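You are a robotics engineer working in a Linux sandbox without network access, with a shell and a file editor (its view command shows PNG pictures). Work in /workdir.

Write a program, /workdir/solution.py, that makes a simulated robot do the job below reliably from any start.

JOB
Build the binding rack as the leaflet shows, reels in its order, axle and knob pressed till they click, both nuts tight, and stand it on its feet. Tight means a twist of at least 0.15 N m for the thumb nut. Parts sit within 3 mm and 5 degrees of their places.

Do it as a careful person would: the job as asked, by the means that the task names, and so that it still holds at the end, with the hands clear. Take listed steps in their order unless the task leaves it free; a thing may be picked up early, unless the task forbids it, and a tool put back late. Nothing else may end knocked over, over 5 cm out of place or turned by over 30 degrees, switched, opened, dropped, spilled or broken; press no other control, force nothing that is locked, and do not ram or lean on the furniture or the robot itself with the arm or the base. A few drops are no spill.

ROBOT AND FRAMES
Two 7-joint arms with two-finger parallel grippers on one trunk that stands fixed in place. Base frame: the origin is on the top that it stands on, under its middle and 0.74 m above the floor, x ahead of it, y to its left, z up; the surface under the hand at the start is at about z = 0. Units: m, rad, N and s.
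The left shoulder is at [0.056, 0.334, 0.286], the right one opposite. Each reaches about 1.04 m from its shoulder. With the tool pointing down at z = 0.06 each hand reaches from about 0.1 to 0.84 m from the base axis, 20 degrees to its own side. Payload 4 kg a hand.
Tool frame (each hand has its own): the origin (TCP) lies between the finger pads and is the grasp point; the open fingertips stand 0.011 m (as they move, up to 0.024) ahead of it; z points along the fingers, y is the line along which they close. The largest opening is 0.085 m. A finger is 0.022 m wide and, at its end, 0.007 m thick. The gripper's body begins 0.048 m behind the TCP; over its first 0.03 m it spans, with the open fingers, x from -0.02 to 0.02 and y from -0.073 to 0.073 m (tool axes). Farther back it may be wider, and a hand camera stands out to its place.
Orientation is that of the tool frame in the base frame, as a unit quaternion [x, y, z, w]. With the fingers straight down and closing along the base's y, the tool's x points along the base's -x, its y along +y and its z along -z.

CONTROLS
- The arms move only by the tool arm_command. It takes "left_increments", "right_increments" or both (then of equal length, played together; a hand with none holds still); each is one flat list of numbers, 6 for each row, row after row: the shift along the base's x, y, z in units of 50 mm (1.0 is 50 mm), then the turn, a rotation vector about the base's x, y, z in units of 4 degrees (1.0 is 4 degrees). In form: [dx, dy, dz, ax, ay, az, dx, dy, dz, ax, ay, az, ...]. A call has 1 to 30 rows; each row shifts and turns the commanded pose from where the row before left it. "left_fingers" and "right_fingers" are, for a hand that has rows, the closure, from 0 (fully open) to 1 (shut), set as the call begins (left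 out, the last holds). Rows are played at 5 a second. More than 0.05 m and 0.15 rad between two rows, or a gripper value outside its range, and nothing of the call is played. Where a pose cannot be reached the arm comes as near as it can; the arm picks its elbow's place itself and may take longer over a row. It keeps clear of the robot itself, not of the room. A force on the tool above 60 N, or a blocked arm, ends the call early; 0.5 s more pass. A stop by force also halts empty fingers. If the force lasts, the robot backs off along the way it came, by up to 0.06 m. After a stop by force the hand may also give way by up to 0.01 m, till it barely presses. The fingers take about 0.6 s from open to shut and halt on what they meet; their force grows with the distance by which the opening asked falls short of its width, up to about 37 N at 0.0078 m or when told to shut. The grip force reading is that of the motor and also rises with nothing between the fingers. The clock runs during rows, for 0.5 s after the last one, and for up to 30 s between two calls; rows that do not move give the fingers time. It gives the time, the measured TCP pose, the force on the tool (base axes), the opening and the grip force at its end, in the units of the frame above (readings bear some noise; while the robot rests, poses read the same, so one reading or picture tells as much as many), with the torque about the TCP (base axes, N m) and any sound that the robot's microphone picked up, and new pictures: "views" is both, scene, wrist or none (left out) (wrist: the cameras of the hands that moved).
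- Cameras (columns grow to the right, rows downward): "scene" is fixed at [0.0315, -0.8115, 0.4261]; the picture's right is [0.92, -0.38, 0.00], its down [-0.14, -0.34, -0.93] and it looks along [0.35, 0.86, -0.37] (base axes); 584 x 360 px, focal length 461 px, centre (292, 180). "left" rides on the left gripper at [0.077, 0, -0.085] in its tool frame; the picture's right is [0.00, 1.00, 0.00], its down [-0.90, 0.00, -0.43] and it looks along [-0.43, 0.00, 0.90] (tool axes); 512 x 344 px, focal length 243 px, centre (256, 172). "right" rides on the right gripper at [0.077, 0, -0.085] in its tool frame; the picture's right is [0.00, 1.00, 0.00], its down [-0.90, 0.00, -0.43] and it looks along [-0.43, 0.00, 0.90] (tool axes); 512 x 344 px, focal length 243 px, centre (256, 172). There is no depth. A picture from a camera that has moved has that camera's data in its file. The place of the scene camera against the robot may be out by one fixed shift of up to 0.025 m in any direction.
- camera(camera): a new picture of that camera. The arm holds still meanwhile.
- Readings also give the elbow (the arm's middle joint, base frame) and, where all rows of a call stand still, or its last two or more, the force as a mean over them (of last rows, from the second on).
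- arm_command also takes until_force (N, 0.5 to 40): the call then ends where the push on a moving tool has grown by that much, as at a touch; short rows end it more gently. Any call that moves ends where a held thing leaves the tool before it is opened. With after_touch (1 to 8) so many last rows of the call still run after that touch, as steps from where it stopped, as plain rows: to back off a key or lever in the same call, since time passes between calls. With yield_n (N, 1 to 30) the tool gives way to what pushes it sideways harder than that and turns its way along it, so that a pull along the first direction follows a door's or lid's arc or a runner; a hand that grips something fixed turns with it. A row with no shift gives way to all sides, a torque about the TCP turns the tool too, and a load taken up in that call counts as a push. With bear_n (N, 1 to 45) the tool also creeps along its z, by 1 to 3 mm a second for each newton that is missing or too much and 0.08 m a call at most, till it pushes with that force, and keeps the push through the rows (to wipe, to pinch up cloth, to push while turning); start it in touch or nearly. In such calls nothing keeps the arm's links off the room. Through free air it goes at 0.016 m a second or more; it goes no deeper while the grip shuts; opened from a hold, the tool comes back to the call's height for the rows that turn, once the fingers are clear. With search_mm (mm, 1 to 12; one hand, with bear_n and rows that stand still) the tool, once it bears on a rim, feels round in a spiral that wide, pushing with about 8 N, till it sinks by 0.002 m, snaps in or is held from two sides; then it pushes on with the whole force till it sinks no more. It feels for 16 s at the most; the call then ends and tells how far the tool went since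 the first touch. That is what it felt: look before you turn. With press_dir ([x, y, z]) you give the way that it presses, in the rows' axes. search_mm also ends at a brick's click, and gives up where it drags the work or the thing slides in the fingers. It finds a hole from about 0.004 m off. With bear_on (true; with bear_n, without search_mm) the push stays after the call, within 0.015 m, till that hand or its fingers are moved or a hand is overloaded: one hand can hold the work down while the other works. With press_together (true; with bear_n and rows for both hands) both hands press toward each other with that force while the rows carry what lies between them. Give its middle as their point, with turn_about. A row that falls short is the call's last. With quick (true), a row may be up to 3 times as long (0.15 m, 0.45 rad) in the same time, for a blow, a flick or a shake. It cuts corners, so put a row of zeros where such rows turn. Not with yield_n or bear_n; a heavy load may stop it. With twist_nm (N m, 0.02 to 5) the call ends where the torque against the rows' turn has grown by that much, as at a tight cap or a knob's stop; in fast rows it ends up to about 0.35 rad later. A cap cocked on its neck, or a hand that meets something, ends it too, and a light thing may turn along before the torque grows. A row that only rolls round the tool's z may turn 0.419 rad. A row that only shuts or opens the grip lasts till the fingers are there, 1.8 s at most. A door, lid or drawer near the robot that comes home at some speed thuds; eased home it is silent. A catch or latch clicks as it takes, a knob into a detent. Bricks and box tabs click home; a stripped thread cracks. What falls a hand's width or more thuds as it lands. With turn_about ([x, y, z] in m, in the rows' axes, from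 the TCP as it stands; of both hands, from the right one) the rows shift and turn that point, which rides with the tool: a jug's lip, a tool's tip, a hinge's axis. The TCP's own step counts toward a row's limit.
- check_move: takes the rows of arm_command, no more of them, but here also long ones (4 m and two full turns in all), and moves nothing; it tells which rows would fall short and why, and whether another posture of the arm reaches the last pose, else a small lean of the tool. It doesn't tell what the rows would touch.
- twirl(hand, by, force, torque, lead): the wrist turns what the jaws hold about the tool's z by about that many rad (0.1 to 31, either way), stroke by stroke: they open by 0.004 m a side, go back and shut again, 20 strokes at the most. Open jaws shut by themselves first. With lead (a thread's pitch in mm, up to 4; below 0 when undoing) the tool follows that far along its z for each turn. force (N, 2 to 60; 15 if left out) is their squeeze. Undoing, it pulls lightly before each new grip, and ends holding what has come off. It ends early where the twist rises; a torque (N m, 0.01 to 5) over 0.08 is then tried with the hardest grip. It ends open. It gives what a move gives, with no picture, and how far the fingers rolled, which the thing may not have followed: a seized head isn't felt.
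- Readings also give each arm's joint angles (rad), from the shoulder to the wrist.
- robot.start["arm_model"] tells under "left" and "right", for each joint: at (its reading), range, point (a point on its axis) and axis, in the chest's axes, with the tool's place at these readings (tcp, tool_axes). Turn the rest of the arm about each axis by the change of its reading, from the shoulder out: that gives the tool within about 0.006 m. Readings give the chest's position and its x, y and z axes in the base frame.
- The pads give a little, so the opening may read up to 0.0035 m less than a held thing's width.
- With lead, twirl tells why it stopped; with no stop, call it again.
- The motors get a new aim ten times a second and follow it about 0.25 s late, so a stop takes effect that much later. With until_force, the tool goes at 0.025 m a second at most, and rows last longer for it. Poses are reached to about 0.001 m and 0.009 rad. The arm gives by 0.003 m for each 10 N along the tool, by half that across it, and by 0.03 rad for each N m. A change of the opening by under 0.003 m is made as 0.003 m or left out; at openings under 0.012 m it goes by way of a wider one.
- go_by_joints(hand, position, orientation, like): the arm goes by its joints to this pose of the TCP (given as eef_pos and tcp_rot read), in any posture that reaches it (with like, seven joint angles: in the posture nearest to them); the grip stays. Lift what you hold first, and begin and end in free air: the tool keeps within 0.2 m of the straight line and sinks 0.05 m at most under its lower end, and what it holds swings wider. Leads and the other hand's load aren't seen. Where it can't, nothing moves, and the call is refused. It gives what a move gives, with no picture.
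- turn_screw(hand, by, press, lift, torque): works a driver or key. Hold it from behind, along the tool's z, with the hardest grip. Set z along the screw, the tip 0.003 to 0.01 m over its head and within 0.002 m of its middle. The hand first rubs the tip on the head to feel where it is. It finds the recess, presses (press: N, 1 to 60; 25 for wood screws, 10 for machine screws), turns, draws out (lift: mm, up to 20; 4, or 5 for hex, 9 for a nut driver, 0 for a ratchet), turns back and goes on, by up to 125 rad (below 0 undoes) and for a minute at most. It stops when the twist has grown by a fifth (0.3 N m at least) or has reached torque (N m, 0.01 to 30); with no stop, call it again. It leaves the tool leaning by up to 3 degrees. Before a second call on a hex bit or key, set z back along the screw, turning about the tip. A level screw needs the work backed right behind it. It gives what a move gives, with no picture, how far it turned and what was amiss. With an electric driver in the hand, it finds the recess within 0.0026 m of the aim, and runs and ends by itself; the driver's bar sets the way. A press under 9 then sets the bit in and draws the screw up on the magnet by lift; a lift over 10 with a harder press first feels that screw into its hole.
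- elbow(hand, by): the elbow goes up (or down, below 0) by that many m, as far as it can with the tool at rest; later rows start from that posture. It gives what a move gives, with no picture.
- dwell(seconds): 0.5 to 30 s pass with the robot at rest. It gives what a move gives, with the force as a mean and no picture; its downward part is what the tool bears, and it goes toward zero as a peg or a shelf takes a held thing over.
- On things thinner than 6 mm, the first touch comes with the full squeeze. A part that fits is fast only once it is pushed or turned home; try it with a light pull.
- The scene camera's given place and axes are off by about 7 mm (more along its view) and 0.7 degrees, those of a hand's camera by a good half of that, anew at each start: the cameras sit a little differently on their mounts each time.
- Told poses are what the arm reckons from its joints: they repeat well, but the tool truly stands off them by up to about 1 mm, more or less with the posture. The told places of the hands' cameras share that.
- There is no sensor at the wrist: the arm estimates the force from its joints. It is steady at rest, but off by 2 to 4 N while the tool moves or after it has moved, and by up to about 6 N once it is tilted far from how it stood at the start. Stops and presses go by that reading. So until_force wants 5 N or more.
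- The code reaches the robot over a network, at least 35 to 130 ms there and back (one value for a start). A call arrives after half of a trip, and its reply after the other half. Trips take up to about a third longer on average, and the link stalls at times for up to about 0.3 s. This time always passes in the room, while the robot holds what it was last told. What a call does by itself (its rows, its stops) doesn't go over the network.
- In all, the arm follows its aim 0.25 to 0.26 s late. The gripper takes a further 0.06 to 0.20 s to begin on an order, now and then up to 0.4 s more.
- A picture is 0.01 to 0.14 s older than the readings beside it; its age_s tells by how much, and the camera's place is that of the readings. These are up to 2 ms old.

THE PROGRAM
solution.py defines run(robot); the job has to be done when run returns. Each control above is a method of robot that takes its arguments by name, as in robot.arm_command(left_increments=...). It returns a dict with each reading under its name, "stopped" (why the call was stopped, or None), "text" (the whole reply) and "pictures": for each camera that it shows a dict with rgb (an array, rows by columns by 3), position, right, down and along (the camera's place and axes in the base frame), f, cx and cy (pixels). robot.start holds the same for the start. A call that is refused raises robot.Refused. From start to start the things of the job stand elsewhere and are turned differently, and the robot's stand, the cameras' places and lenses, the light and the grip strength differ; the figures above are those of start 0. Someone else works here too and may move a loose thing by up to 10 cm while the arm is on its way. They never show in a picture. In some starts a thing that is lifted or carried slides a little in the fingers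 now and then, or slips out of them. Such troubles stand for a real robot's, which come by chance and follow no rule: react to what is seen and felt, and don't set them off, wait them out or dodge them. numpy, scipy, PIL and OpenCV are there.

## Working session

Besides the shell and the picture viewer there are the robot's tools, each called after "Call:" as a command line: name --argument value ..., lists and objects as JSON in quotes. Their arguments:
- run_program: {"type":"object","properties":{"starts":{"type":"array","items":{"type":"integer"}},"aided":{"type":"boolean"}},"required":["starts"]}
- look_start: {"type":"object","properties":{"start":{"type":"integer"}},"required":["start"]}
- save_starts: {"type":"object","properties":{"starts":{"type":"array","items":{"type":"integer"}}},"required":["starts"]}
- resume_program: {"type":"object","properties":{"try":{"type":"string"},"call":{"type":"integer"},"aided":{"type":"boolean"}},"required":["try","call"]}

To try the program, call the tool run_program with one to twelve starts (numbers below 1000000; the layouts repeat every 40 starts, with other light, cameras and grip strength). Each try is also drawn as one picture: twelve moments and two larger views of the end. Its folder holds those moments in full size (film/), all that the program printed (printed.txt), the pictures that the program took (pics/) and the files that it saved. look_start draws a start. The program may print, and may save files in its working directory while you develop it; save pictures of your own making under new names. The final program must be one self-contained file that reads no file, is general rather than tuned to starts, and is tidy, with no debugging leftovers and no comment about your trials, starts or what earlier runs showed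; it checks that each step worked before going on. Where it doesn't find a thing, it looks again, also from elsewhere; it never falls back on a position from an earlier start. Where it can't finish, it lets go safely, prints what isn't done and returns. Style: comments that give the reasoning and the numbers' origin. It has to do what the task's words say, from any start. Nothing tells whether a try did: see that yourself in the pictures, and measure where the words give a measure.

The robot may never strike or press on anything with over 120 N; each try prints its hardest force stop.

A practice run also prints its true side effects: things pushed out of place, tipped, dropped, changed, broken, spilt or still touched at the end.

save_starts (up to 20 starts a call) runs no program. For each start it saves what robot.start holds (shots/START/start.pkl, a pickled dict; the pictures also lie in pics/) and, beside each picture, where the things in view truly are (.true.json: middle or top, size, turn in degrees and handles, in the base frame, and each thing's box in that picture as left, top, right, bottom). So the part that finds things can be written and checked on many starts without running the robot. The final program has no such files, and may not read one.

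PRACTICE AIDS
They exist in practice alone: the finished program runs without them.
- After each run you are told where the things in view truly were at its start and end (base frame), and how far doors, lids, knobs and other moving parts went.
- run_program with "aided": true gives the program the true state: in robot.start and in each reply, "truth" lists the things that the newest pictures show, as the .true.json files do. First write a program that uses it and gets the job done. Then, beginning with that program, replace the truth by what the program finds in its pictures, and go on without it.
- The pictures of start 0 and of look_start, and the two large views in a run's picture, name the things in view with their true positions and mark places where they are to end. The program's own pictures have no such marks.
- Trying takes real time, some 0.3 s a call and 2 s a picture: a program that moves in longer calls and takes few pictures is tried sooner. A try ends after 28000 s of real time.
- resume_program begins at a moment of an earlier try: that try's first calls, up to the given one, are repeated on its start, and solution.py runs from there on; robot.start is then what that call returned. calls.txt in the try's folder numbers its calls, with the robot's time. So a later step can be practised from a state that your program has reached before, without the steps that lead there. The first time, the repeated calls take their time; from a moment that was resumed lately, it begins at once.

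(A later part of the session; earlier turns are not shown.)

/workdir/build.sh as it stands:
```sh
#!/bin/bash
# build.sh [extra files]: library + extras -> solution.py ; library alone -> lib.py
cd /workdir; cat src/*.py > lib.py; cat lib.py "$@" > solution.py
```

```bash
cd /workdir && cat src/i_handle.py
```

```text
# ----------------------------------------------------------------------- taking and placing
# How far above a thing's underside the fingertips end. The axle is held so deep that the
# palm is right over its end, and can push it.
GRIP_LOW = {'spacer': 0.0018, 'reel': 0.005, 'sleeve': 0.060, 'nut': 0.003, 'knob': 0.005,
            'axle': 0.143, 'frame': 0.0025, 'cheek': 0.0025}
# Leans of the hand in degrees, first the usual ones. At 38 the wrist clears the shaft while
# the camera, underneath, still clears the bench. Below 0 the camera is on top.
USUAL_LEANS = {'axle': (0,), 'cheek': (0, 25, -25), 'nut': (0, 38), 'knob': (0, 38)}
MORE_LEANS = (48, 28, 18, 9, -12, -25, -40, -60)
SPARE_OPENING = 0.014
EASY = 1.5       # a way that costs more comes close to things or to the joints' ends


class Grip:
    """One way for the fingers to hold a thing: the tool's pose in the thing's own frame.

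    The upright through point runs through the middle of the pads' square ends.
    """

    def __init__(self, kind, lean, point=(0, 0, 0), side=0, width=None, low=None):
        self.lean, self.width = np.radians(lean), width or 2 * TURNED[kind][0]
        R = tool_axes(np.radians(side), self.lean)
        height = (low or GRIP_LOW[kind]) + FINGER_HALF * (np.cos(self.lean) + abs(np.sin(self.lean)))
        self.pose = Pose(point + height * Z - R[:, 2] * (finger_reach(self.width) - FINGER_HALF), R)
        self.opening = self.width + SPARE_OPENING


def grips(thing, leans):
    """Round parts are taken across; the cheek across its stem, or across one end of its bar."""
    if thing.kind == 'cheek':
        stem = [((0, -0.035, 0), side, 2 * STEM_HALF) for side in (90, -90)]
        bar = [((x, RODS[0, 1], 0), side, BAR_TOP - FOOT) for x in (-0.038, 0.038) for side in (0, 180)]
        return [Grip('cheek', lean, *place) for lean in leans for place in stem + bar]
    if not thing.fallen:
        return [Grip(thing.kind, lean) for lean in leans]
    # On a fallen part the pads' corners (16 mm from their middle) have to stay off the bench.
    # That leaves a flat ring little pad, unless they reach past its underside.
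    point = max(0, 0.0172 - TURNED[thing.kind][0]) * X
    low = {'spacer': -0.003, 'nut': -0.002, 'knob': 0.001, 'axle': 0.1}.get(thing.kind)
    return [Grip(thing.kind, lean, point, low=low) for lean in leans if lean > 30]


def rescue_grips(thing):
    """(cost, grip) for a part however it lies: the fingers close level, with little to spare."""
    if thing.kind == 'cheek':
        return [(abs(grip.lean), grip) for grip in grips(thing, (0, 25, -25, 45, -45))]
    (radius, height, _), axis = TURNED[thing.kind], thing.pose.R[:, 2]
    tilt, along, long = np.hypot(*axis[:2]), np.degrees(heading(axis)), height > 0.05
    # The pads close within 20 degrees of square to its axis or, on its faces, of along it.
    sides = [(along + side, 2 * radius) for side in range(0, 360, 10)
             if tilt * abs(np.sin(np.radians(side))) < (0.1 if long else 0.34)]
    sides += [(along + side, height) for side in (90, -90) if tilt > 0.94 and not long]
    depth = radius if long and tilt > 0.5 else radius * tilt + height / 2 * abs(axis[2])
    # The fingertips go past its middle or, if it is about upright, at least 5 mm past its top.
    lows = [max(0.002, depth - FINGER_HALF), depth + height / 2 - 0.005 - 0.015 * long][:2 if tilt < 0.34 else 1]
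    found = []
    for (side, width), lean, shift, low in itertools.product(
            sides, (0, 18, -18, 35, -35, 50, -50, -65), (0, 0.5, -0.5, 1, -1), lows):
        point = thing.middle + shift * (0.4 * height * axis if long else 0.008 * level(np.radians(side)))
        grip = Grip(thing.kind, lean, point - depth * Z, side, width, low)
        grip.pose, grip.opening = thing.pose.inverse() @ grip.pose, width + 0.008
        # It can be stood upright afterwards only if the fingers point partly along its axis.
        skew, lengthwise = abs(grip.pose.R[2, 1]), -grip.pose.R[2, 2]
        lengthwise = {'axle': 1, 'knob': lengthwise}.get(thing.kind, abs(lengthwise))
        found.append((0.5 * abs(grip.lean) + 0.3 * abs(shift) + 0.8 * (low > lows[0])
                      + 3 * min(skew, 1 - skew) + 1.5 * (lengthwise < 0.5) + 4 * max(0, -lengthwise), grip))
    return found


def approaches(at):
    """(cost, poses) that lead to a grip, through a pose to look from and one just over it.

    Under something, or close by it, a leaning hand can also come in at a slant.
    """
    near, nearer = at.raised(0.045), at.raised(0.012)
    return [(0, [near.moved(0.085 * Z + 0.05 * backward(at)), near, at]),
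            (0.6, [nearer.moved(-0.12 * at.R[:, 2]), nearer, at])][:1 + (at.R[2, 2] > -0.9)]


def spins(kind):
    """The turns about its axis that leave a thing as it is."""
    return [lying(0 * Z, yaw) for yaw in np.radians(np.arange(0, 360, 15) if kind in TURNED else [0])]


def backward(tool):
    """The level part of the way from the fingers to the wrist."""
    return flat(-tool.R[:, 2])


class Place:
    """Where a part is to go: a seat on a carrier, or (None) a pose on the bench.

    rise is how far over that seat it meets the shaft or hole that it goes onto. It is
    there once it has come down to within slack of the seat.
    """

    def __init__(self, carrier, seat, rise=0.0, slack=0.008):
        self.carrier, self.seat, self.rise, self.slack = carrier, seat, rise, slack

    @property
    def pose(self):
        return self.carrier.pose @ self.seat if self.carrier else self.seat


class Handler(Lookout):
    """Takes parts up and puts them down, looking before each touch."""

    def take_ways(self, hand, thing, grip):
        """Ways to a grip on a part, from any side that is as good as another."""
        alike = [thing.pose @ spin for spin in spins(thing.kind)]
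        if thing.fallen:
            alike = [thing.pose] + [flipped(thing.pose, thing)] * (thing.kind not in ONE_WAY)
        options = [(cost, poses, grip) for pose in alike
                   for cost, poses in approaches(pose @ grip.pose)[:1 if thing.carrier else 2]]
        return self.ways(hand, options, opening=grip.opening, load=(thing, grip.pose.inverse()),
                         mate=thing.carrier, others=self.at_home(other(hand)))

    def put_ways(self, hand, thing, hold, opening, place):
        """Ways through a pose to look from, one over the place, and the place itself."""
        options = []
        for spin in spins(thing.kind):
            at = place.pose @ spin @ hold.inverse()
            near = at.raised(place.rise + 0.018)
            # Fingers that do not close level would let a part roll off the lower one.
            options += [(cost + 5 * abs(at.R[2, 1]), [near.moved(0.02 * Z + back * backward(at)), near, at], None)
                        for cost, back in ((0, 0.12), (0.5, 0.03)) if at.R[2, 2] < -0.3]
        return self.ways(hand, options, opening=opening, load=(thing, hold), mate=place.carrier,
                         others=self.at_home(other(hand)))

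    def leads_to(self, way):
        """Whether a path leads to the start of a way, with both arms setting out from home."""
        room = self.room(way.hand, way.tag.opening, others=self.at_home(other(way.hand)) + (0, 0, 0, 0.02))
        return room.path(self.homes[way.hand].q, way.q) is not None

    def plans(self, parts, place):
        """Yield (part, way to take it) for grips that also serve at the place, the best first."""
        for leans in (USUAL_LEANS.get(parts[0].kind, (38, 0)), MORE_LEANS):
            ranked, puts = [], {}
            for hand, part in itertools.product(HANDS, parts):
                for k, grip in enumerate(grips(part, leans)):
                    key = hand, k, part.fallen
                    if key not in puts:
                        puts[key] = self.put_ways(hand, part, grip.pose.inverse(), grip.opening, place)
                    ranked += [(puts[key][0].cost + way.cost + abs(grip.lean) + part.fallen + 0.3 * rank, part, way)
                               for rank, way in enumerate(puts[key] and self.take_ways(hand, part, grip)[:3])]
            for _, part, way in sorted(ranked, key=lambda entry: entry[0])[:8]:
                if self.leads_to(way):
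                    yield part, way

    def approach(self, way):
        """Bring an empty hand to the start of a way, with the other one out of the way; False if it cannot."""
        self.go_home(other(way.hand))
        self.set_opening(way.hand, way.tag.opening)
        if self.travel(way.hand, way.q):
            return True
        self.go_home(way.hand)
        return self.travel(way.hand, way.q)

    def fetch(self, plans):
        """Take a part by the first plan that the arm can follow; gives the hand, or None."""
        for part, way in plans:
            if self.approach(way):
                self.take(part, way)
                return way.hand
        return None

    def take(self, thing, way):
        hand, grip, expected, middle = way.hand, way.tag, thing.pose, thing.middle
        self.way_out[hand] = grip.opening, way.poses[1].p[2], way.poses[0]
        for stage in (1, 2):
            self.measure(self.look(hand), thing)
            if np.linalg.norm(thing.middle - middle) > 0.012:
                raise Trouble(f'the {thing.name} has been moved')
            # A round part has a heading worth following only once it has fallen over.
            pose = thing.pose if thing.kind in BOARDS or thing.fallen else expected.moved(thing.middle - middle)
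            _, near, at = (pose @ expected.inverse() @ planned for planned in way.poses)
            self.move(hand, near if stage == 1 else at.raised(0.012))
        if self.move(hand, at, step=0.004, touch=TOUCH + 3):
            thing.lost = True
            raise Trouble(f'the fingers met something at the {thing.name}')
        self.settle(hand, at)
        self.close_on(hand, thing, grip)
        thing.put_on(None, at @ grip.pose.inverse())
        thing.askew, thing.mishaps = False, 0
        self.held[hand], self.hold[hand] = thing, self.pose(hand).inverse() @ thing.pose
        self.withdraw(hand)

    def close_on(self, hand, thing, grip, opening=0):
        self.set_opening(hand, opening)
        thing.gripped = self.opening(hand)
        if not -0.004 < thing.gripped - grip.width < 0.003:
            # A nut that is a turn or more down its thread can only stray with the frame.
            (thing.carrier if thing.turned > 2 * np.pi else thing).lost = True
            raise Trouble(f'the fingers did not close on the {thing.name}')

    def tool_for(self, hand, target):
        """The tool's pose, nearest to how it stands, that has the held thing at a target."""
        thing = self.held[hand]
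        R = swing(thing.pose.R[:, 2], target.R[:, 2]) @ thing.pose.R if thing.kind in TURNED else target.R
        return Pose(target.p, R) @ self.hold[hand].inverse()

    def bring(self, hand, place):
        """Carry the held part to where it can be lowered onto a place, and measure both."""
        thing = self.held[hand]
        opening = thing.gripped + SPARE_OPENING
        self.go_home(other(hand))
        for _ in range(3):
            hold, target = self.hold[hand], place.pose
            way = self.reach(self.put_ways(hand, thing, hold, opening, place))
            if not way:
                raise Trouble(f'no free way leads to the place for the {thing.name}')
            view = self.look(hand)
            self.measure_hold(view, hand)
            if place.carrier:
                self.measure(view, place.carrier)
            # The way holds good for small changes only.
            changes = np.array([hold.distance(self.hold[hand]), target.distance(place.pose)])
            if (changes < (0.005, 0.06)).all():
                break
        self.way_out[hand] = opening, way.poses[1].p[2], way.poses[0]

    def lower(self, hand, place):
        """Lower the held part onto a place until it rests there, feeling for the way in."""
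        self.bring(hand, place)
        thing, target = self.held[hand], place.pose
        at = self.tool_for(hand, target)
        self.move(hand, at.raised(place.rise + 0.018))
        if not self.move(hand, at.raised(place.rise + 0.005), step=0.005, touch=TOUCH):
            self.settle(hand, at.raised(place.rise + 0.005), self.hold[hand].p)
        for _ in range(6):
            down = thing.pose.p[2] - target.p[2] + place.slack + 0.002
            if not self.move(hand, self.pose(hand).raised(-down), step=0.005, touch=TOUCH):
                break
            short = thing.pose.p[2] - target.p[2]
            if short < place.slack:
                return
            if not place.rise or short > place.rise + 0.01:
                # Nothing should be there, and the force reading can deceive: back off and try again.
                self.move(hand, self.pose(hand).raised(0.004))
            elif not self.feel_in(hand, short > place.rise - 0.006):
                break
        raise Trouble(f'the {thing.name} does not come to rest in its place')

    def feel_in(self, hand, on_top):
        """Hop the held part about on the rim that stopped it; tells whether it sank in.

        The doubt about the hole is a cloud of guesses. A miss discounts those near it, and
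        the next hop aims where most are left. On top of a shaft the doubt is 1 to 2 mm, most
        along the camera's heading, and the bore's play takes the shaft from 0.8 mm off.
        Farther down, at the shoulder under a rod's thread, there is less of both.
        """
        thing = self.held[hand]
        rim, yaw = thing.middle, thing.pose.yaw
        # The cheek's turn counts by how far it moves its holes.
        lever = RODS[1, 0] if thing.kind == 'cheek' else 0.0
        spread, catch = ((0.0016, 0.001, 0.013 * lever), 0.0008) if on_top else ((0.0007, 0.0007, 0.008 * lever), 0.0005)
        guesses = lying(0 * Z, self.pose(hand).yaw).at(np.random.default_rng(0).normal(size=(1500, 3)) * spread)
        near, odds = np.linalg.norm(guesses[:, None] - guesses, axis=2) < catch, np.ones(len(guesses))
        for hop in range(24):
            here = flat(thing.middle - rim) + wrap(thing.pose.yaw - yaw) * lever * Z
            odds[np.linalg.norm(guesses - here, axis=1) < catch] *= 0.1
            change = guesses[(near @ odds).argmax()] - here
            spin = change[2] / lever * Z if lever else 0 * Z
            shift = flat(change) + np.cross(spin, self.pose(hand).p - thing.middle)
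            # Aiming 2.5 mm under the rim presses on it with some 6 N.
            rows = np.outer([0.004 if hop else 0.0015, 0.002, 0, -0.004, -0.002, 0], [0, 0, 1, 0, 0, 0])
            rows[1] += [*shift, *spin]
            stopped = self.rows(hand, rows)
            self.check_hold(hand)
            if stopped or thing.middle[2] < rim[2] - 0.0014:
                return not stopped
        return False

    def let_go(self, hand, place):
        thing = self.held[hand]
        self.held[hand] = None
        thing.put_on(place.carrier, place.seat)
        self.heard.clear()
        self.withdraw(hand)
        if 'thud' in self.heard:
            thing.lost = True
            raise Trouble(f'the {thing.name} fell when it was let go')

    def free_poses(self, thing):
        """Empty places for a thing in the part of the bench that is easy to work on, the best first."""
        others = np.vstack([self.fixtures, spheres_of(
            t for t in self.things if t is not thing and t.carrier is not thing and not t.lost)])
        others = others[others[:, 2] < TIP_Z + 0.05]
        yaws = np.radians(np.arange(0, 360, 45)) if thing.kind in BOARDS else [0]
        middle, own = flat(thing.pose.local(thing.middle)), own_balls(thing.kind)[::3]
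        ranked = []
        for spot, yaw in itertools.product(plane_grid(np.arange(0.2, 0.5, 0.04),
                                                      np.arange(-0.3, 0.4, 0.05)).reshape(-1, 3), yaws):
            pose = lying(spot, yaw) @ Pose(-middle)
            apart = np.linalg.norm(pose.at(own[:, :3])[:, None, :2] - others[:, :2], axis=2)
            gap = min((apart - own[:, 3:] - others[:, 3]).min(), (self.corner - spot[:2]).min() - 0.1)
            if gap > 0.015:
                # Room round it counts most; the frame should not be moved far either.
                effort = np.dot(thing.pose.distance(pose), (1, 0.04)) * (thing.kind == 'frame')
                ranked.append((np.linalg.norm(spot - (0.33, 0.03, 0)) - 3 * min(gap, 0.09) + effort, pose))
        poses = []
        for _, pose in sorted(ranked, key=lambda entry: entry[0]):
            if all(np.dot(pose.distance(better), (1, 0.1)) > 0.06 for better in poses):
                poses.append(pose)
        return poses

    def holder_places(self, thing):
        """The empty places in the holder that would take this part."""
        holder = self.all('holder')[0]
        return [Place(holder, seat, AXLE_STUB if kind == 'axle' else PEG_TOP - HOLDER_H, 0.006)
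                for kind, seat in HOLDER_SEATS
                if kind == thing.kind and all(rider.seat.distance(seat)[0] > 0.01 for rider in holder.riders)]

    def rescue_ways(self, thing):
        """Yield ways to any grip at all on a part, about the best first.

        There are thousands of grips, so they are ranked by the hand's room alone and planned in batches.
        """
        rooms = {hand: dict(mate=thing, snug=True, others=self.at_home(other(hand))) for hand in HANDS}
        choice, ranked, dice = rescue_grips(thing), [], np.random.default_rng(thing.rescues)
        for opening in {grip.opening for _, grip in choice}:
            some = [(cost, grip, thing.pose @ grip.pose) for cost, grip in choice if grip.opening == opening]
            gaps = self.room('left', opening, **rooms['left']).line_clearance(*sample_lines([[at] for *_, at in some]))
            # After a try that failed, chance makes for another grip.
            ranked += [(cost + dice.uniform(0, 0.3 * min(thing.rescues - 1, 3)), gap, grip, at)
                       for (cost, grip, at), gap in zip(some, gaps) if gap > 0]
        ranked.sort(key=lambda entry: entry[0] + Room.tightness(entry[1]))
        for first in range(0, len(ranked), 100):
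            batch, ways = ranked[first:first + 100], []
            for hand, opening in itertools.product(HANDS, {grip.opening for _, _, grip, _ in batch}):
                ways += self.ways(hand, [(cost + more, poses, grip) for cost, _, grip, at in batch
                                         if grip.opening == opening for more, poses in approaches(at)],
                                  opening=opening, **rooms[hand])
            yield from filter(self.leads_to, sorted(ways, key=lambda way: way.cost)[:4])
```

```bash
cd /workdir && cat src/j_rack.py
```

```text
# ------------------------------------------------------------------- handling the rack itself
# Seats on the frame. The axle's collar ends 3 mm over the board; a spacer and a reel add 40 mm.
AXLE_SEAT = Pose((BOARD - AXLE_STUB) * Z)
SPACER_SEATS = [Pose((BOARD + COLLAR_H + 0.04 * k) * Z) for k in range(5)]
REEL_SEATS = [seat.raised(TURNED['spacer'][1]) for seat in SPACER_SEATS[:4]]
SLEEVE_SEATS = [Pose(rod + (BOARD + k * TURNED['sleeve'][1]) * Z) for k in (0, 1) for rod in RODS]
CHEEK_SEAT = Pose((BOARD + 2 * TURNED['sleeve'][1]) * Z)
NUT_SEATS = [Pose(rod + CHEEK_SEAT.p + BOARD * Z) for rod in RODS]
KNOB_SEAT = CHEEK_SEAT.raised(BOARD)
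NUT_TURNS = 6    # from where its thread catches down to the cheek: 6 mm at a pitch of 1 mm


def side_grips(kind, point, headings, leans, **options):
    """Grips on the rack by a hand that leans over to one of these headings (degrees)."""
    return [Grip(kind, lean, point, toward + 180 * (lean < 0), **options) for toward in headings for lean in leans]


# Grips in the frame's own axes. A reel is held from the stem's side, a sleeve from outside.
REEL_GRIPS = [grip for seat in REEL_SEATS[1:3]
              for grip in side_grips('reel', seat.p, range(0, 181, 20), (55, 68, -55, -68), low=0.001)]
SLEEVE_GRIPS = [side_grips('sleeve', rod + 0.05 * Z, range(first, first + 161, 20), (55, 68, -55, -68), low=0.01)
                for rod, first in zip(RODS, (130, -110))]
BAR_GRIPS = [grip for sign in (-1, 1) for grip in side_grips(
    'frame', (0.06 * sign, RODS[0, 1], 0), [90 - 90 * sign], (38, 48, -62), width=BAR_TOP - FOOT)]
STEM_GRIPS = [grip for y in (-0.035, -0.01) for grip in side_grips(
    'frame', y * Y, [90], (0, 20, 40, -1, -20, -40, -60), width=2 * STEM_HALF)]
ROD_GRIPS = [Grip('rod', lean, rod, side, low=low) for rod in RODS for side in range(0, 360, 30)
             for lean, low in ((0, 0.165), (38, 0.10))]
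NUT_GRIP = Grip('nut', 0, low=0.0045)
# The finished rack hangs level from the middle of its end cheek.
TOP_GRIPS = [Grip('cheek', lean, CHEEK_SEAT.p - 0.035 * Y, side, 2 * STEM_HALF)
             for lean in (0, 20, -20) for side in (90, -90)]


def tipped(pose, degrees):
    """The rack's pose when it is tipped over its feet's edge; at 90 it stands on them."""
    return pose @ Pose(FOOT * Y, turn(X, np.radians(degrees))) @ Pose(-FOOT * Y)


class RackHandler(Handler):
    """Holds, shifts and tips the frame with all that is on it, and turns the nuts."""

    @property
    def frame(self):
        return self.all('frame')[0]

    def route_ways(self, hand, grips, route):
        """Ways that come straight in to a grip, take the frame through some poses, and go out again."""
        options = []
        for grip in grips:
            out = grip.pose @ Pose(-0.11 * Z)
            options.append((0, [route[0] @ out] + [pose @ grip.pose for pose in route] + [route[-1] @ out], grip))
        room = dict(opening=grips[0].opening, others=self.at_home(other(hand)))
        clear = self.room(hand, **room).line_clearance(*sample_lines([poses[:2] for _, poses, _ in options]))
        return self.ways(hand, [option for option, gap in zip(options, clear) if gap > 0],
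                         without=self.frame, **room)

    def moves(self, grips, route, limit=np.inf):
        """The best ways of either hand, up to a cost, to take the frame along a route if nothing stands on that."""
        others = [self.fixtures, spheres_of(t for t in self.things if self.frame not in (t, t.carrier))]
        for a, b in zip(route, route[1:]):
            for share in np.linspace(0, 1, 2 + int(np.dot(a.distance(b), (1, 0.15)) / 0.02))[1:]:
                with supposing(self.frame, a.toward(b, share)):
                    places = spheres_of([self.frame])[:, :2]
                    if room_taken(self.frame, others, 0.002) or (places > self.corner - 0.02).any() \
                            or (places < self.corner - (BENCH_DEPTH, BENCH_WIDTH) + 0.05).any():
                        return []
        ways = [way for hand in HANDS for way in self.route_ways(hand, grips, route) if way.cost < limit]
        return list(itertools.islice(filter(self.leads_to, sorted(ways, key=lambda way: way.cost)[:6]), 2))

    def reach_round(self, way):
        """From the start of a way, measure the rack and put the open fingers round it."""
        hand, grip, expected = way.hand, way.tag, self.frame.pose
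        self.measure(self.look(hand), self.frame)
        if np.dot(self.frame.pose.distance(expected), (1, 0.1)) > 0.012:
            raise Trouble('the frame has been moved')
        at = self.frame.pose @ grip.pose
        self.way_out[hand] = grip.opening, 0, at @ Pose(-0.11 * Z)
        self.move(hand, at @ Pose(-0.06 * Z))
        if self.move(hand, at, step=0.005, touch=TOUCH + 3):
            self.frame.lost = True
            raise Trouble('the fingers met something at the frame')
        self.settle(hand, at)

    def move_rack(self, ways):
        """Take the frame along its route by the best way that a path leads to; False if none."""
        way = next(filter(self.approach, ways), None)
        if not way:
            return False
        hand, grip = way.hand, way.tag
        self.reach_round(way)
        self.close_on(hand, self.frame, grip)
        self.held[hand], self.hold[hand] = self.frame, grip.pose.inverse()
        # The rack's small correction since the planning applies to its whole route.
        correction = self.pose(hand) @ way.poses[1].inverse()
        correction = lying(flat(correction.p), correction.yaw)
        try:
            for pose in way.poses[2:-2]:
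                self.move(hand, correction @ pose, step=0.01)
            self.move(hand, (correction @ way.poses[-2]).raised(0.002), step=0.01)
            self.move(hand, self.pose(hand).raised(-0.006), step=0.002, touch=TOUCH + 3)
        except Trouble:
            self.frame.lost = True
            raise
        finally:
            self.held[hand] = None
            self.way_out[hand] = grip.opening, 0, self.pose(hand) @ Pose(-0.11 * Z)
        self.frame.pose = correction @ way.poses[-2] @ grip.pose.inverse()
        self.withdraw(hand)
        self.measure(self.look(hand), self.frame)
        return True

    def shifts(self, pose):
        """Ways to bring the lying frame to a pose.

        Bare or finished it is carried just over the bench or what lies on that, so that a
        slip does no harm. With loose parts on it, it is slid.
        """
        start, riders = self.frame.pose, self.frame.riders
        carries = [] if riders else itertools.product((STEM_GRIPS, ROD_GRIPS), (0.006, 0.04))
        for grips, lift in [(TOP_GRIPS, 0.006)] if riders and riders[-1].kind == 'knob' else carries:
            route = [start] + [start.toward(pose, share).raised(lift) for share in (0, 0.5, 1)] + [pose]
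            if ways := self.moves(grips, route):
                return ways
        return self.moves(BAR_GRIPS, [start, pose])

    def tippings(self, limit):
        return self.moves(REEL_GRIPS, [tipped(self.frame.pose, degrees) for degrees in range(0, 91, 15)], limit)

    def screw_plans(self, nut):
        """(cost, way to hold the rack, ways to turn the nut with the other hand).

        On its own the rack turns along before a nut is tight. A hold on a reel or on the
        other rod keeps it back. A stroke of three quarters of a turn is best: what the nut
        sits off the pads' middle then lies across them, and the next grip takes it out.
        """
        plans, options = [], []
        for stroke, spin in itertools.product((4.5, 3.0, 1.5), spins('nut')[::2]):
            at = nut.pose @ spin @ NUT_GRIP.pose
            rolled = [at @ lying(0 * Z, stroke * k / 3) for k in range(4)]
            options.append((0.5 * (4.5 - stroke), [at.raised(0.05)] + rolled, stroke))
        far_rod = int(np.linalg.norm(nut.seat.p[:2] - RODS[:, :2], axis=1).argmax())
        for hand in HANDS:
            holds = [way for grips in (REEL_GRIPS, SLEEVE_GRIPS[far_rod])
                     for way in self.route_ways(hand, grips, [self.frame.pose])]
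            tried = []
            for hold in sorted(holds, key=lambda way: way.cost + self.slipperiness(way, nut)):
                if len(tried) < 6 and all(np.linalg.norm(hold.poses[0].p - p) > 0.06 for p in tried):
                    tried.append(hold.poses[0].p)
                    body = self.arms[hand].body(hold.q_end, hold.tag.opening) + [0, 0, 0, 0.01]
                    turns = self.ways(other(hand), options, opening=NUT_GRIP.opening, mate=self.frame, others=body)
                    plans += [(hold.cost + way.cost, hold, turns) for way in turns[:1]]
        return sorted(plans, key=lambda plan: plan[0] + self.slipperiness(plan[1], nut))

    @staticmethod
    def slipperiness(hold, nut):
        """A cost for a hold that the rack, turning about the nut, would slide along and not push on."""
        tool = hold.poses[1]
        return 1.5 * (tool.R[:, 1] @ unit(flat(tool.p - nut.pose.p))) ** 2

    def screw(self, nut, plans):
        """Turn a nut down and tighten it by the best plan that paths lead to; False if none."""
        for _, hold, turns in plans[:4]:
            if not self.approach(hold):
                continue
            self.reach_round(hold)
            hand = other(hold.hand)
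            self.set_opening(hand, NUT_GRIP.opening)
            way = self.reach(turns)
            if way:
                self.measure(self.look(hand), self.frame)
                at = Pose(nut.pose.at(NUT_GRIP.pose.p), way.poses[1].R)
                self.way_out[hand] = NUT_GRIP.opening, way.poses[0].p[2], way.poses[0]
                if self.move(hand, at, step=0.005, touch=TOUCH + 3):
                    raise Trouble('the fingers met something at the nut')
                self.turn_tight(hand, nut, at, way.tag, hold)
                self.withdraw(hand)
                self.go_home(hand)
            self.withdraw(hold.hand)
            if way:
                return True
        return False

    def turn_tight(self, hand, nut, at, stroke, hold):
        """Spin a nut down and tighten it, in strokes that begin at the pose at.

        While it runs freely the other hand stays open, so that the rack can centre itself
        under the turning fingers.
        """
        stopped = None
        while not stopped and nut.turned + stroke < (NUT_TURNS - 0.2) * 2 * np.pi:
            with self.stroke(hand, nut, at, 0):
                stopped = self.roll(hand, stroke, twist_nm=0.6)
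        self.close_on(hold.hand, self.frame, hold.tag)
        while not self.wrench(hand, nut, at, stroke):
            if nut.turned > (NUT_TURNS + 3) * 2 * np.pi:
                nut.lost = True
                raise Trouble('the nut turns and turns without getting tight')
        if nut.turned < (NUT_TURNS - 0.5) * 2 * np.pi:
            raise Trouble('the nut sticks before it is down')

    def wrench(self, hand, nut, at, stroke):
        """One slow stroke on a nut; tells whether that got it tight.

        The arm's torque reading is too rough to tell. But the nut is an octagon, so fingers
        that turn further than it are forced apart by its corners. Asked for 6 mm less than
        its width they squeeze with 28 N, and on flats 10 mm long it takes 0.28 N m to force
        them, and more with friction. The job asks for 0.15 N m.
        """
        with self.stroke(hand, nut, at, 0.018):
            least = self.opening(hand)
            for _ in range(int(stroke / 0.2)):
                if stopped := self.roll(hand, 0.2):
                    raise Trouble(f'the {hand} hand was {stopped}')
                least = min(least, self.opening(hand))
                if self.opening(hand) > least + 0.00055:
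                    return True
        return False

    @contextlib.contextmanager
    def stroke(self, hand, nut, at, opening):
        """Grip a nut for turning; afterwards count its turn, let go and roll back."""
        self.settle(hand, at)
        self.close_on(hand, nut, NUT_GRIP, opening)
        # A light push makes the thread catch, and leaves room for the nut's way down.
        self.rows(hand, [[0, 0, -0.0015, 0, 0, 0]])
        yield
        rolled = (at.yaw - self.pose(hand).yaw + 0.1) % (2 * np.pi) - 0.1
        nut.turned += rolled
        self.set_opening(hand, NUT_GRIP.opening)
        self.roll(hand, -rolled)
```

```bash
cd /workdir && cat src/k_job.py; cat exp/slip.py; cat tmp/sr.py tmp/sv.py
```

```text
# ---------------------------------------------------------------------------------- the job
STACK = [('spacer', SPACER_SEATS[0])] + [
    step for k in range(4) for step in (('reel', REEL_SEATS[k]), ('spacer', SPACER_SEATS[k + 1]))]
STEPS = ([('axle', AXLE_SEAT)] + STACK + [('sleeve', seat) for seat in SLEEVE_SEATS]
         + [('cheek', CHEEK_SEAT)] + [('nut', seat) for seat in NUT_SEATS] + [('knob', KNOB_SEAT)])
THREAD = 0.019           # length of a rod's thread, at whose end a part can rest on the shank
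# How far over its seat a part may stop and be let go. A nut sinks 6 mm before its thread
# catches. The cheek has to be past the rods' shoulders, 8 mm over its seat.
SLACK = {'axle': 0.008, 'cheek': 0.004, 'nut': 0.0085, 'knob': 0.007}
# Where else over its seat a part can come to rest on its shaft.
PERCHES = {'nut': (0.003, 0.0065), 'knob': (0.002,), 'axle': (0.003,)}
TRIES = 10


class Job(RackHandler):
    def __init__(self, robot):
        super().__init__(robot)
        self.done = 0            # steps of STEPS that are finished
        self.fast = set()        # parts that have clicked home or are tight
        self.cleared = set()     # things that were moved out of the way for the task at hand

    def place_for(self, step):
        kind, seat = STEPS[step]
        return Place(self.frame, seat, AXLE_STUB if kind == 'axle' else TIP_Z - seat.p[2], SLACK.get(kind, 0.008))

    def parts_for(self, step):
        kind, seat = STEPS[step]
        colour = self.order[REEL_SEATS.index(seat)] if kind == 'reel' else None
        return [part for part in self.all(kind) if part.colour == colour and part not in self.frame.riders[:step]]

    def find_lost(self):
        """Find what is astray. A part may have slid down its shaft or back into the holder."""
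        for thing in sorted((t for t in self.things if t.lost), key=lambda t: t.carrier is not None):
            places = [(thing.carrier, thing.seat)] if thing.carrier or thing.pose.p[2] < 0.002 else []
            if thing is self.frame:
                pose = thing.pose
                degrees = np.degrees(np.arccos(np.clip(pose.R[2, 2], -1, 1)))
                places = [(None, tipped(pose, end - degrees)) for end in (0, 90)]
                places = [(None, p.raised(z - p.p[2])) for (_, p), z in zip(places, (0, -FOOT))]
            elif thing.kind in TURNED or thing.kind == 'cheek':
                seats = [(place.carrier, place.seat) for place in self.holder_places(thing)]
                if self.done < len(STEPS) and thing in self.parts_for(self.done):
                    seat = STEPS[self.done][1]
                    seats += [(self.frame, seat.raised(dz)) for dz in (0, *PERCHES.get(thing.kind, ()))]
                    if thing.kind in ('sleeve', 'cheek'):
                        seats += [(self.frame, Pose(flat(seat.p) + (TIP_Z - THREAD) * Z))]
                places += [(carrier, seat) for carrier, seat in seats
                           if np.hypot(*(carrier.pose.at(seat.p) - thing.pose.p)[:2]) < 0.1]
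            self.find(thing, places)

    def spare_places(self, thing, hold, opening):
        """Yield places to be rid of a part that is held like this.

        It is to stand on the bench, or else to lie there so that it can be taken up for its
        seat, or to go back into the holder. Failing all that, it goes down just as it sits
        in the fingers. A few mm are left for fingertips that reach past it.
        """
        def on_bench(attitudes, yaws):
            return [Place(None, spot @ lying(0.004 * Z, np.radians(yaw)) @ attitude, slack=0.03)
                    for spot, attitude, yaw in itertools.product(spots, attitudes, yaws)]

        kind, spots, tool = thing.kind, self.free_poses(thing)[:8], Pose(R=tool_axes(0))
        if kind != 'axle':
            yield from on_bench([Pose(), flipped(Pose(), thing)][:1 if kind in ('knob', 'cheek') else 2], [0])
        if kind != 'cheek':
            yield from self.handiest(thing, on_bench(resting_poses(kind, True)[:1], range(0, 360, 30)))
        yield from self.holder_places(thing)
        lowest = min(box_corners(tool @ pose, half)[:, 2].min() for pose, half in hand_boxes(opening) + thing.boxes(hold))
        yield from on_bench([tool.raised(-lowest) @ hold], range(0, 360, 120))

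    def handiest(self, thing, places):
        """Of places for a part to lie in, those from which it can be brought to its seat, the best first."""
        seat = self.place_for(next(k for k in range(self.done, len(STEPS)) if thing in self.parts_for(k)))
        with supposing(thing, places[0].seat):
            usable = [(put.cost, hand, grip) for hand, grip in itertools.product(HANDS, grips(thing, (38, 48)))
                      for put in self.put_ways(hand, thing, grip.pose.inverse(), grip.opening, seat)[:1]]
        costs = {}
        for place, (cost, hand, grip) in itertools.product(places, usable):
            with supposing(thing, place.seat):
                for way in self.take_ways(hand, thing, grip)[:1]:
                    costs[place] = min(costs.get(place, np.inf), cost + way.cost)
        return sorted(costs, key=costs.get)

    def put_down(self, hand):
        """Get rid of the held part, and see how it comes to lie."""
        thing = self.held[hand]
        load = thing, self.hold[hand], thing.gripped + SPARE_OPENING
        self.go_home(other(hand))
        place = next((place for place in self.spare_places(*load) if self.reach(self.put_ways(hand, *load, place)[:2])), None)
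        if not place:
            raise Trouble(f'there is no place to put the {thing.name} down')
        self.lower(hand, place)
        self.let_go(hand, place)
        if not place.carrier:
            self.find(thing)

    def rescue(self, thing):
        """Take a part out of an awkward spot, and put it in the open; False if no grip serves."""
        thing.rescues += 1
        hand = self.fetch((thing, way) for way in self.rescue_ways(thing))
        if hand:
            self.put_down(hand)
        return bool(hand)

    def relocate(self, thing, poses, wanted):
        """Move a thing to the first of these poses that it can get to and where wanted() holds."""
        for pose in poses:
            place = Place(None, pose)
            if thing is self.frame:
                ways = self.shifts(pose)
            else:
                ways = list(itertools.islice(self.plans([thing], place), 2))
            with supposing(thing, pose):
                if not (ways and wanted()):
                    continue
            if thing is self.frame:
                if self.move_rack(ways):
                    return True
            elif hand := self.fetch(ways):
                self.lower(hand, place)
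                self.let_go(hand, place)
                return True
        return False

    def make_room(self, wanted, things):
        """Move one of these things, or of their neighbours, to where wanted() holds.

        Grips with room to spare come first. If no single move does it, a neighbour is
        cleared away to give the next try more room.
        """
        def helps(thing, pose):
            with supposing(thing, pose):
                return wanted()

        def spots(thing):
            return self.free_poses(thing)[:60 if thing.kind in BOARDS else 6]

        neighbours = self.neighbours(things)
        culprits = things[:1] + [thing for thing in neighbours if helps(thing, Pose((-2, 0, 0)))]
        if (any(self.relocate(thing, spots(thing), wanted) for thing in culprits)
                or any(thing is not self.frame and any(helps(thing, pose) for pose in spots(thing)[:2])
                       and self.rescue(thing) for thing in culprits)
                or any(self.relocate(thing, spots(thing), wanted) for thing in things[1:])):
            return
        for thing in neighbours:
            away = [pose for pose in self.free_poses(thing)
                    if all(np.linalg.norm(pose.p - near.middle) > 0.25 for near in things)]
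            if thing not in self.cleared and self.relocate(thing, away[:6], lambda: True):
                return self.cleared.add(thing)
        raise NoRoom(things)

    def workable(self):
        """Whether, with the frame where it is, a hand gets to each seat and to both nuts with ease."""
        before = [(thing, thing.carrier, thing.seat) for thing in self.things if thing.carrier is not self.frame]
        try:
            for step in range(self.done, len(STEPS)):
                place, part = self.place_for(step), self.parts_for(step)[0]
                part.put_on(self.frame, place.seat)
                if part.kind == 'nut':
                    costs = (cost - 1 for cost, *_ in self.screw_plans(part))
                else:
                    costs = (way.cost for grip in grips(part, USUAL_LEANS.get(part.kind, (38, 0))) for hand in HANDS
                             for way in self.put_ways(hand, part, grip.pose.inverse(), grip.opening, place))
                if not any(cost < EASY for cost in costs):
                    return False
            return True
        finally:
            for thing, carrier, seat in before:
                thing.put_on(carrier, seat)

    def neighbours(self, things):
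        """The loose things near these, the nearest first."""
        loose = {t: min(np.linalg.norm(flat(t.middle - thing.middle)) for thing in things) for t in self.things
                 if t.carrier is None and t.kind not in ('leaflet', 'holder', 'axle') and t not in things}
        return sorted((t for t in loose if loose[t] < 0.3), key=loose.get)

    def install(self):
        """Put the next part on."""
        place, parts = self.place_for(self.done), self.parts_for(self.done)
        if any(part.carrier is self.frame and part.seat.distance(place.seat)[0] < place.slack for part in parts):
            return
        hand = next((hand for hand in HANDS if self.held[hand] in parts), None)
        for _ in range(5):
            hand = hand or self.fetch(self.plans(parts, place))
            if hand:
                part = self.held[hand]
                part.turned = 0.0
                self.lower(hand, place)
                if part.kind in ('axle', 'knob') and self.press(hand):
                    self.fast.add(part)
                return self.let_go(hand, place)
            self.make_room(lambda: any(self.plans(parts, place)),
                           [part for part in parts if part.carrier is None][:1] + [self.frame])
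        raise Trouble(f'the {parts[0].name} cannot be taken as its seat requires')

    def press_home(self, part):
        """Press on a part's top with shut fingertips till it clicks."""
        top = part.pose.at((0, 0, part.height)) + (finger_reach(0) + 0.025) * Z
        ways = []
        for hand in HANDS:
            poses = [Pose(top, tool_axes(side)) for side in np.radians(np.arange(0, 360, 30))]
            ways += self.ways(hand, [(0, [pose.raised(0.03), pose.raised(-0.025)], None) for pose in poses],
                              opening=0.0, mate=self.frame, others=self.at_home(other(hand)))
        for way in sorted(ways, key=lambda way: way.cost)[:6]:
            hand = way.hand
            self.go_home(other(hand))
            if self.reach([way]):
                self.measure(self.look(hand), self.frame)
                self.set_opening(hand, 0)
                self.way_out[hand] = 0, way.poses[0].p[2], way.poses[0]
                self.settle(hand, Pose(flat(part.pose.p) + top[2] * Z, way.poses[0].R))
                self.heard.clear()
                touched = self.move(hand, self.pose(hand).raised(-0.032), step=0.004, touch=TOUCH)
                if not (touched and (self.clicked() or self.press(hand))):
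                    part.lost = True
                    raise Trouble(f'the {part.name} did not click')
                self.withdraw(hand)
                return
        raise Trouble(f'no free way leads to the top of the {part.name}')

    def tighten(self, nut):
        for _ in range(3):
            if self.screw(nut, self.screw_plans(nut)):
                return
            self.make_room(lambda: self.screw_plans(nut), [self.frame])
        raise Trouble('the hands find no room to tighten a nut')

    def step(self):
        """Put the next part on, and make it fast if it is one of those."""
        self.install()
        part = self.frame.riders[self.done]
        if part not in self.fast and part.kind in ('axle', 'knob', 'nut'):
            (self.tighten if part.kind == 'nut' else self.press_home)(part)
            self.fast.add(part)
        self.done += 1

    def stand_up(self):
        """Tip the rack onto its feet, first turning it to where an arm can do that with ease."""
        for limit in EASY * np.array([1, 1.5, 2, 3]):
            if self.frame.fallen or self.move_rack(self.tippings(limit)):
                return
            with contextlib.suppress(NoRoom):
                self.make_room(lambda: self.tippings(limit), [self.frame])
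        raise Trouble('the hands find no room to stand the rack up')

    def sort_out(self):
        """Make a fresh start: hands out of close quarters and empty, all things found and in the open."""
        for hand in sorted(HANDS, key=lambda hand: -self.pose(hand).p[2]):
            self.withdraw(hand)
        self.find_lost()
        # The part that is due gets a second try before it is put down and taken anew.
        due = self.parts_for(self.done) if len(self.frame.riders) == self.done < len(STEPS) else []
        for hand, thing in self.held.items():
            if thing and (thing not in due or thing.mishaps > 1):
                self.put_down(hand)
        for thing in self.things:
            if thing.askew and not any(self.held.values()):
                self.rescue(thing)

    def persist(self, task):
        """Do a task; after each mishap sort things out and go at it again."""
        self.cleared.clear()
        tries = 0
        while tries < TRIES:
            try:
                self.sort_out()
                return task()
            except (Trouble, self.robot.Refused) as mishap:
                print('Mishap:', mishap)
                tries += 1
                for thing in filter(None, self.held.values()):
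                    thing.mishaps += not self.frame.lost
                if isinstance(mishap, NoRoom):
                    # Only if things lie otherwise than thought can planning again help.
                    tries += 3
                    for thing in mishap.things:
                        thing.lost = True
        raise Trouble('that did not get better with more tries')

    def prepare(self):
        """While the frame is bare and easy to carry, move it if it lies badly for the work to come."""
        for _ in range(4):
            if self.workable():
                return
            with contextlib.suppress(NoRoom):
                self.make_room(self.workable, [self.frame])

    def build(self):
        self.persist(self.prepare)
        while self.done < len(STEPS):
            self.persist(self.step)
        self.persist(self.stand_up)

    def park(self):
        """Put down what the hands still hold and take them out of the way, as far as that works."""
        for action, hand in itertools.product((self.withdraw, self.put_down, self.go_home), HANDS):
            if self.homes and (self.held[hand] or action != self.put_down):
                with contextlib.suppress(Trouble, self.robot.Refused):
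                    action(hand)


def run(robot):
    job = Job(robot)
    try:
        job.survey()
        job.build()
    except (Trouble, robot.Refused) as mishap:
        left = [kind for kind, _ in STEPS[job.done:]]
        print(f'Stopped: {mishap}. Not done:', ', '.join(left + ['standing the rack up']))
    else:
        print('The rack is built and stands on its feet.')
    job.park()

# ---- experiment: real building with parts let go on purpose
_MODE={}
_P_SLIP=dict(axle=0.7,spacer=0.6,reel=0.6,sleeve=0.35,cheek=0.7,nut=0.7,knob=0.9); _LIMIT=3600; _SHORT=True
_take=Handler.take; _close=Handler.close_on
def _close2(self,hand,thing,grip,opening=0):
    _close(self,hand,thing,grip,opening); rng=_MODE.get('rng')
    if rng and thing.kind in _P_SLIP and thing.carrier is not self.frame:
        _MODE['phase']=None
        if not getattr(thing,'slipped',0) and self.done<len(STEPS) and thing in self.parts_for(self.done) and _MODE.get('step')!=self.done:
            _MODE['step']=self.done
            if rng.random()<_P_SLIP[thing.kind]: _MODE['phase']=rng.choice(['m0','m1','j','m2','m5'],p=[.2,.35,.25,.1,.1]); _MODE['m']=0
Handler.close_on=_close2
def _drop(self,hand):
    part=self.held[hand]; dbg('#### drop',part.name,'over',_MODE['phase'],part.middle); _MODE['phase']=None
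    self.rows(hand,[[*flat(_MODE['rng'].normal(0,0.002*(part.pose.p[2]>0.23 or _MODE['m']==2),3)),0,0,0]]*2+[[0]*6]*2,**{hand+'_fingers':float(np.clip(1-(part.gripped+0.008)/FULL_OPENING,0,1))})
    self.set_opening(hand,0); self.check_hold(hand); dbg('#### still held')
_move=Hands.move; _mj=Hands.move_joints
def _move2(self,hand,goal,step=0.02,touch=None):
    if _MODE.get('phase') and self.held[hand]:
        _MODE['m']+=1
        if _MODE['phase']=='m%d'%(_MODE['m']-1):
            ph=_MODE['phase']; _MODE['phase']=None
            if _move(self,hand,self.pose(hand).toward(goal,_MODE['rng'].uniform(0.2,1)),step,touch): return True
            _MODE['phase']=ph; _drop(self,hand)
    return _move(self,hand,goal,step,touch)
def _mj2(self,hand,q0,q1):
    if _MODE.get('phase')=='j' and self.held[hand]:
        _MODE['phase']=None; q=q0+_MODE['rng'].uniform(0.1,1)*(q1-q0); _mj(self,hand,q0,q); _MODE['phase']='j'; _drop(self,hand); q0=q
    return _mj(self,hand,q0,q1)
Hands.move=_move2; Hands.move_joints=_mj2
def _build(self):
    global STEPS,REEL_GRIPS
    seed=int(abs(self.frame.pose.p[0])*1e6); _MODE['rng']=np.random.default_rng(seed)
    mode='ABC'[int(abs(self.robot.start['left_eef_pos'][0])*1e4+0.5)%3] if _SHORT else 'A'
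    if mode=='B': STEPS=STEPS[10:17]; REEL_GRIPS=[Grip('reel',0,(0,0,-1))]
    if mode=='C': STEPS=STEPS[:1]+STEPS[10:15]+STEPS[17:]
    dbg('#### mode',mode)
    self.persist(self.prepare)
    while self.done<len(STEPS) and _tm.time()-_T0<_LIMIT:
        dbg('#### cycle',self.done,STEPS[self.done][0]); self.persist(self.step); dbg('#### OK')
    if not _SHORT: dbg('#### cycle stand'); self.persist(self.stand_up)
Job.build=_build
_so=Job.sort_out
def _so2(self):
    if _tm.time()-_T0>_LIMIT+700: raise KeyError('out of time')
    _so(self)
Job.sort_out=_so2
"""Replay every search of some runs offline."""
from off import *
import sys,functools
NAME={v:k for k,v in KIND.items()}
FIX=np.vstack([MAST]+[Arm(load(0),h).column for h in HANDS])
@functools.cache
def VIEWS(d): return {v.rec['n']:v for v in views_of(d,True)[0]}
def searches(d,kinds=None,n=None):
    for r in dumps(d+'/searches.pkl'):
        if kinds and r['things'][r['k']][0] not in kinds or n and r['views'][0]!=n: continue
        T=[Thing(k,Pose(p,R),c) for k,c,p,R,_ in r['things']]
        for t,x in zip(T,r['things']):
            if x[4] is not None: t.put_on(T[x[4]],T[x[4]].pose.inverse()@t.pose)
        t=T[r['k']]; t.lost=True; V=[VIEWS(d)[n] for n in r['views']]
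        S=Search(V,r['low'],r['high'],t,T[:r['k']],FIX); S.n=r['views'][0]; S.d=d
        S.places=[(None if c is None else T[c],Pose(p,R)) for c,p,R in r['places']]
        near=V+[v for n,v in VIEWS(d).items() if abs(n-S.n)<25 and 'searches' in v.rec['stack']]
        c=[x for v in near for x in (v.rec['truth'] or []) if x['name']==NAME.get(t.kind)]
        c=[x for x in c if all(np.linalg.norm(k.middle-x['centre'])>0.006 for k in S.known if k.kind==t.kind)]
        S.true=c[0] if c else None
        yield S
def show(S,x): return '%.2f %s t%.0f%s%s'%(x.score,((x.middle-S.true['centre'])*1000).round(0) if S.true else x.middle.round(3),np.degrees(np.arccos(np.clip(x.seat.R[2,2],-1,1))),' A'*bool(x.askew),' seat'*bool(x.carrier))
if __name__=='__main__':
  for d in sys.argv[2:]:
    for S in searches(d,sys.argv[1].split(',') if sys.argv[1]!='all' else None):
        c=time.process_time(); R=S.sightings(S.places)
        print(d.split('/')[-1],'v%d'%S.n,S.thing.name,'size %.2f'%(S.high-S.low).max(),S.true and (S.true['centre'],S.true['tilt']),'->',' | '.join(show(S,x) for x in R[:3]),'cpu %.1f'%(time.process_time()-c),flush=True)
from sr import *
# sv.py RUN,n ...: a search's views with the best sighting drawn
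ims=[]
for a in sys.argv[1:]:
    d,n=a.split(','); S=next(searches('runs/'+d,n=int(n))); R=S.sightings(S.places); print(a,S.true and S.true['centre'],[show(S,x) for x in R[:3]])
    if R: S.thing.put_on(R[0].carrier,R[0].seat)
    ims+=([draw(v,[S.thing] if R else [],1,scene=S.known+[S.thing]) for v in S.views]+[np.zeros((8,8,3),np.uint8)]*2)[:3]
save('a',tile(ims,3))
```

```bash
cd /workdir && ./build.sh exp/dev.py exp/slip.py && ./py tmp/sv.py 029_start5,407 029_start13,219 029_start18,57 029_start19,47; cat off.py; cat dsum.py
```

```text
029_start5,407 [0.336, -0.143, 0.015] []
029_start13,219 [0.393, 0.23, 0.021] ['0.79 [ 48. -38. -14.] t90', '0.79 [ 48. -54. -14.] t90', '0.74 [11. -8.  0.] t90 A']
029_start18,57 [0.508, 0.538, 0.016] ['0.75 [ -31. -174.   -9.] t90', '0.74 [ -21. -130.   -9.] t90']
029_start19,47 [0.252, 0.425, 0.007] ['0.69 [266. -25.   0.] t90']
import sys; sys.path.insert(0,'/workdir')
from tools import *
from lib import *
import lib, time
np.set_printoptions(precision=4,suppress=True,linewidth=170)
def views_of(d, calibrated=False):
    mounts={h:np.zeros(6) for h in HANDS}; V=[]
    D=[r for f in sorted(glob.glob(d+'/views*.pkl')) for r in dumps(f)]
    for i,r in enumerate(D):
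        h=r['hand'] or HANDS[i%2]
        v=View(r['picture'],r['mount'] if calibrated else mounts[h],Pose(r['p'],r['R']),r['opening'],r['parts']); v.hand=h; v.rec=r; V.append(v)
    return V,mounts
SURV={int(d.split('start')[1]):d for d in sorted(glob.glob('/workdir/runs/009_*')+glob.glob('/workdir/runs/010_*'))}
KIND={'rack frame':'frame','spacer ring':'spacer','binding reel':'reel','rail sleeve':'sleeve','end cheek':'cheek','reel axle':'axle','thumb nut':'nut','axle knob':'knob'}
def true_things(tr):
    T=[]
    for t in tr:
        k=KIND.get(t['name'])
        if not k: continue
        P=lying([*t['centre'][:2],t['foot_top_z'][0]],np.radians(t['yaw']))
        if k in('frame','cheek'): P=P@Pose((0,0.033,0))
        T.append(Thing(k,P))
    return T
def draw(v,things,k=3,crop=None,scene=None):
    im=cv2.resize(v.rgb,None,fx=k,fy=k,interpolation=cv2.INTER_CUBIC)
    for t in things:
        if t.kind=='leaflet': p=t.balls()[:,:3]; s=v.sees(p)
        else:
            p=t.outline(v.camera.p)[0]
            s=v.sees(p,np.vstack([o.balls() for o in (scene or things) if o is not t and o is not t.carrier]+[np.zeros((0,4))]))
        for u,ok in zip((v.project(p)+0.5)*k-0.5,s):
            if abs(u).max()<5000: cv2.circle(im,(int(round(u[0])),int(round(u[1]))),1,(0,255,0) if ok else (255,0,0),-1)
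    return im
import mock
def world(s,cls):
    c,T=pickle.load(open('/workdir/tmp/worlds.pkl','rb'))[s]
    J=cls(mock.Mock(lib,s)); J.corner=c; J.floor=0.0
    J.things=[Thing(k,Pose(p,R),col) for k,col,p,R in T]
    h=J.all('holder')[0]
    for t in J.all('axle')+J.all('sleeve'): t.put_on(h,h.pose.inverse()@t.pose)
    J.order=list(REEL_HUES)
    J.find_homes()
    return J
import io
class _U(pickle.Unpickler):
    def persistent_load(s,n): return STEPS[int(n[4:])][1] if n.startswith("STEP") else getattr(lib,n)
def job_at(run,n):
    d,extra=_U(open('/workdir/runs/%s/ck_%d.pkl'%(run,n),'rb')).load()
    J=Job.__new__(Job); J.__dict__.update(d); s=int(run.split('start')[1])
    M=mock.Mock(lib,s%40); M.arms=J.arms; M.o=dict(J.reading); M.q={h:J.joints(h) for h in HANDS}; M.o['stopped']=None; M.o['text']=''; J.robot=M
    for t in J.things: t.__dict__.setdefault('askew',False); t.__dict__.setdefault('mishaps',0); t.__dict__.setdefault('rescues',0)
    J.__dict__.setdefault('cleared',set())
    return J,extra
def random_world(seed,cls):
    W=pickle.load(open('/workdir/tmp/worlds.pkl','rb')); rng=np.random.default_rng(seed); S=sorted(W)
    s=S[rng.integers(len(S))]; J=world(s,cls); F=J.fixtures[J.fixtures[:,2]<0.06]
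    def gap(a,B):
        A=a.balls(); return (np.linalg.norm(A[:,None,:2]-B[:,:2],axis=2)-A[:,3:]-B[:,3]).min()
    placed=J.all('leaflet')
    for kind in ('holder','frame','cheek','reel','spacer','nut','knob'):
        pool=[(np.append(c,0)-Thing(k,Pose(p,R)).middle,Pose(p,R).yaw) for c,T in W.values() for k,col,p,R in T if k==kind]
        for t in J.all(kind):
            for n in range(10000):
                d,yaw=pool[rng.integers(len(pool))]
                xy=J.corner-d[:2]+rng.normal(0,0.015 if kind=='holder' else 0.04+n*1e-4,2)
                t.pose=lying(0*Z,yaw if kind=='holder' else rng.uniform(0,7)); t.pose=t.pose.moved(flat(np.append(xy,0)-t.middle))
                b=t.balls()[:,:2]
                if gap(t,spheres_of(placed))>0.02 and gap(t,F)>0.012 and (b<J.corner-0.04).all() and (b>J.corner-(0.74,1.08)).all(): break
            placed.append(t)
    return J
_world=world
def world(s,cls,_r=[0]):
    if s<1000: return _world(s,cls)
    return random_world(s,cls)
import sys,glob,re
for d in sorted(glob.glob('/workdir/runs/%s_*'%sys.argv[1]),key=lambda d:int(d.split('start')[1])):
    print('=====',d.split('/')[-1]); n='0'; out=''
    for l in open(d+'/dev.txt').read().splitlines():
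        m=re.match(r'  (\d+) t',l)
        if m: n=m[1]
        if l.startswith('#### cycle'): print(out) if out else 0; out='c%s@%s '%(l[11:],n)
        elif l.startswith('#### drop'): out+='over '+l.split('over ')[1].split(' [')[0]+' '
        elif l.startswith('####'): out+=' '+l[5:60]
        elif l.startswith('    find ->'):
            m=re.search(r'\[(.*?)\] tilt (\d+) (ASKEW)? *(\w+)? *(est-true \[(.*?)\] tilt (\S+))?',l)
            e=max(abs(float(x)) for x in m[6].split()) if m[6] else -1
            out+=' F%s(%s%s z%.0f%s e%.0f/%s)'%(n,m[2],'A' if m[3] else '',float(m[1].split()[2])*1000,' '+m[4] if m[4] not in(None,'None') else '',e,m[7])
        elif l.startswith('== rescue'): out+=' R'
        elif l.startswith('    rescue ->'): out+='+' if 'True' in l else '-'
        elif l.startswith('== make_room'): out+=' M'
        elif l.startswith('PRINT Mishap'): out+=' {%s %s}'%(n,l[14:60])
        elif l.startswith('real'): out+=' | '+l
    print(out)
```

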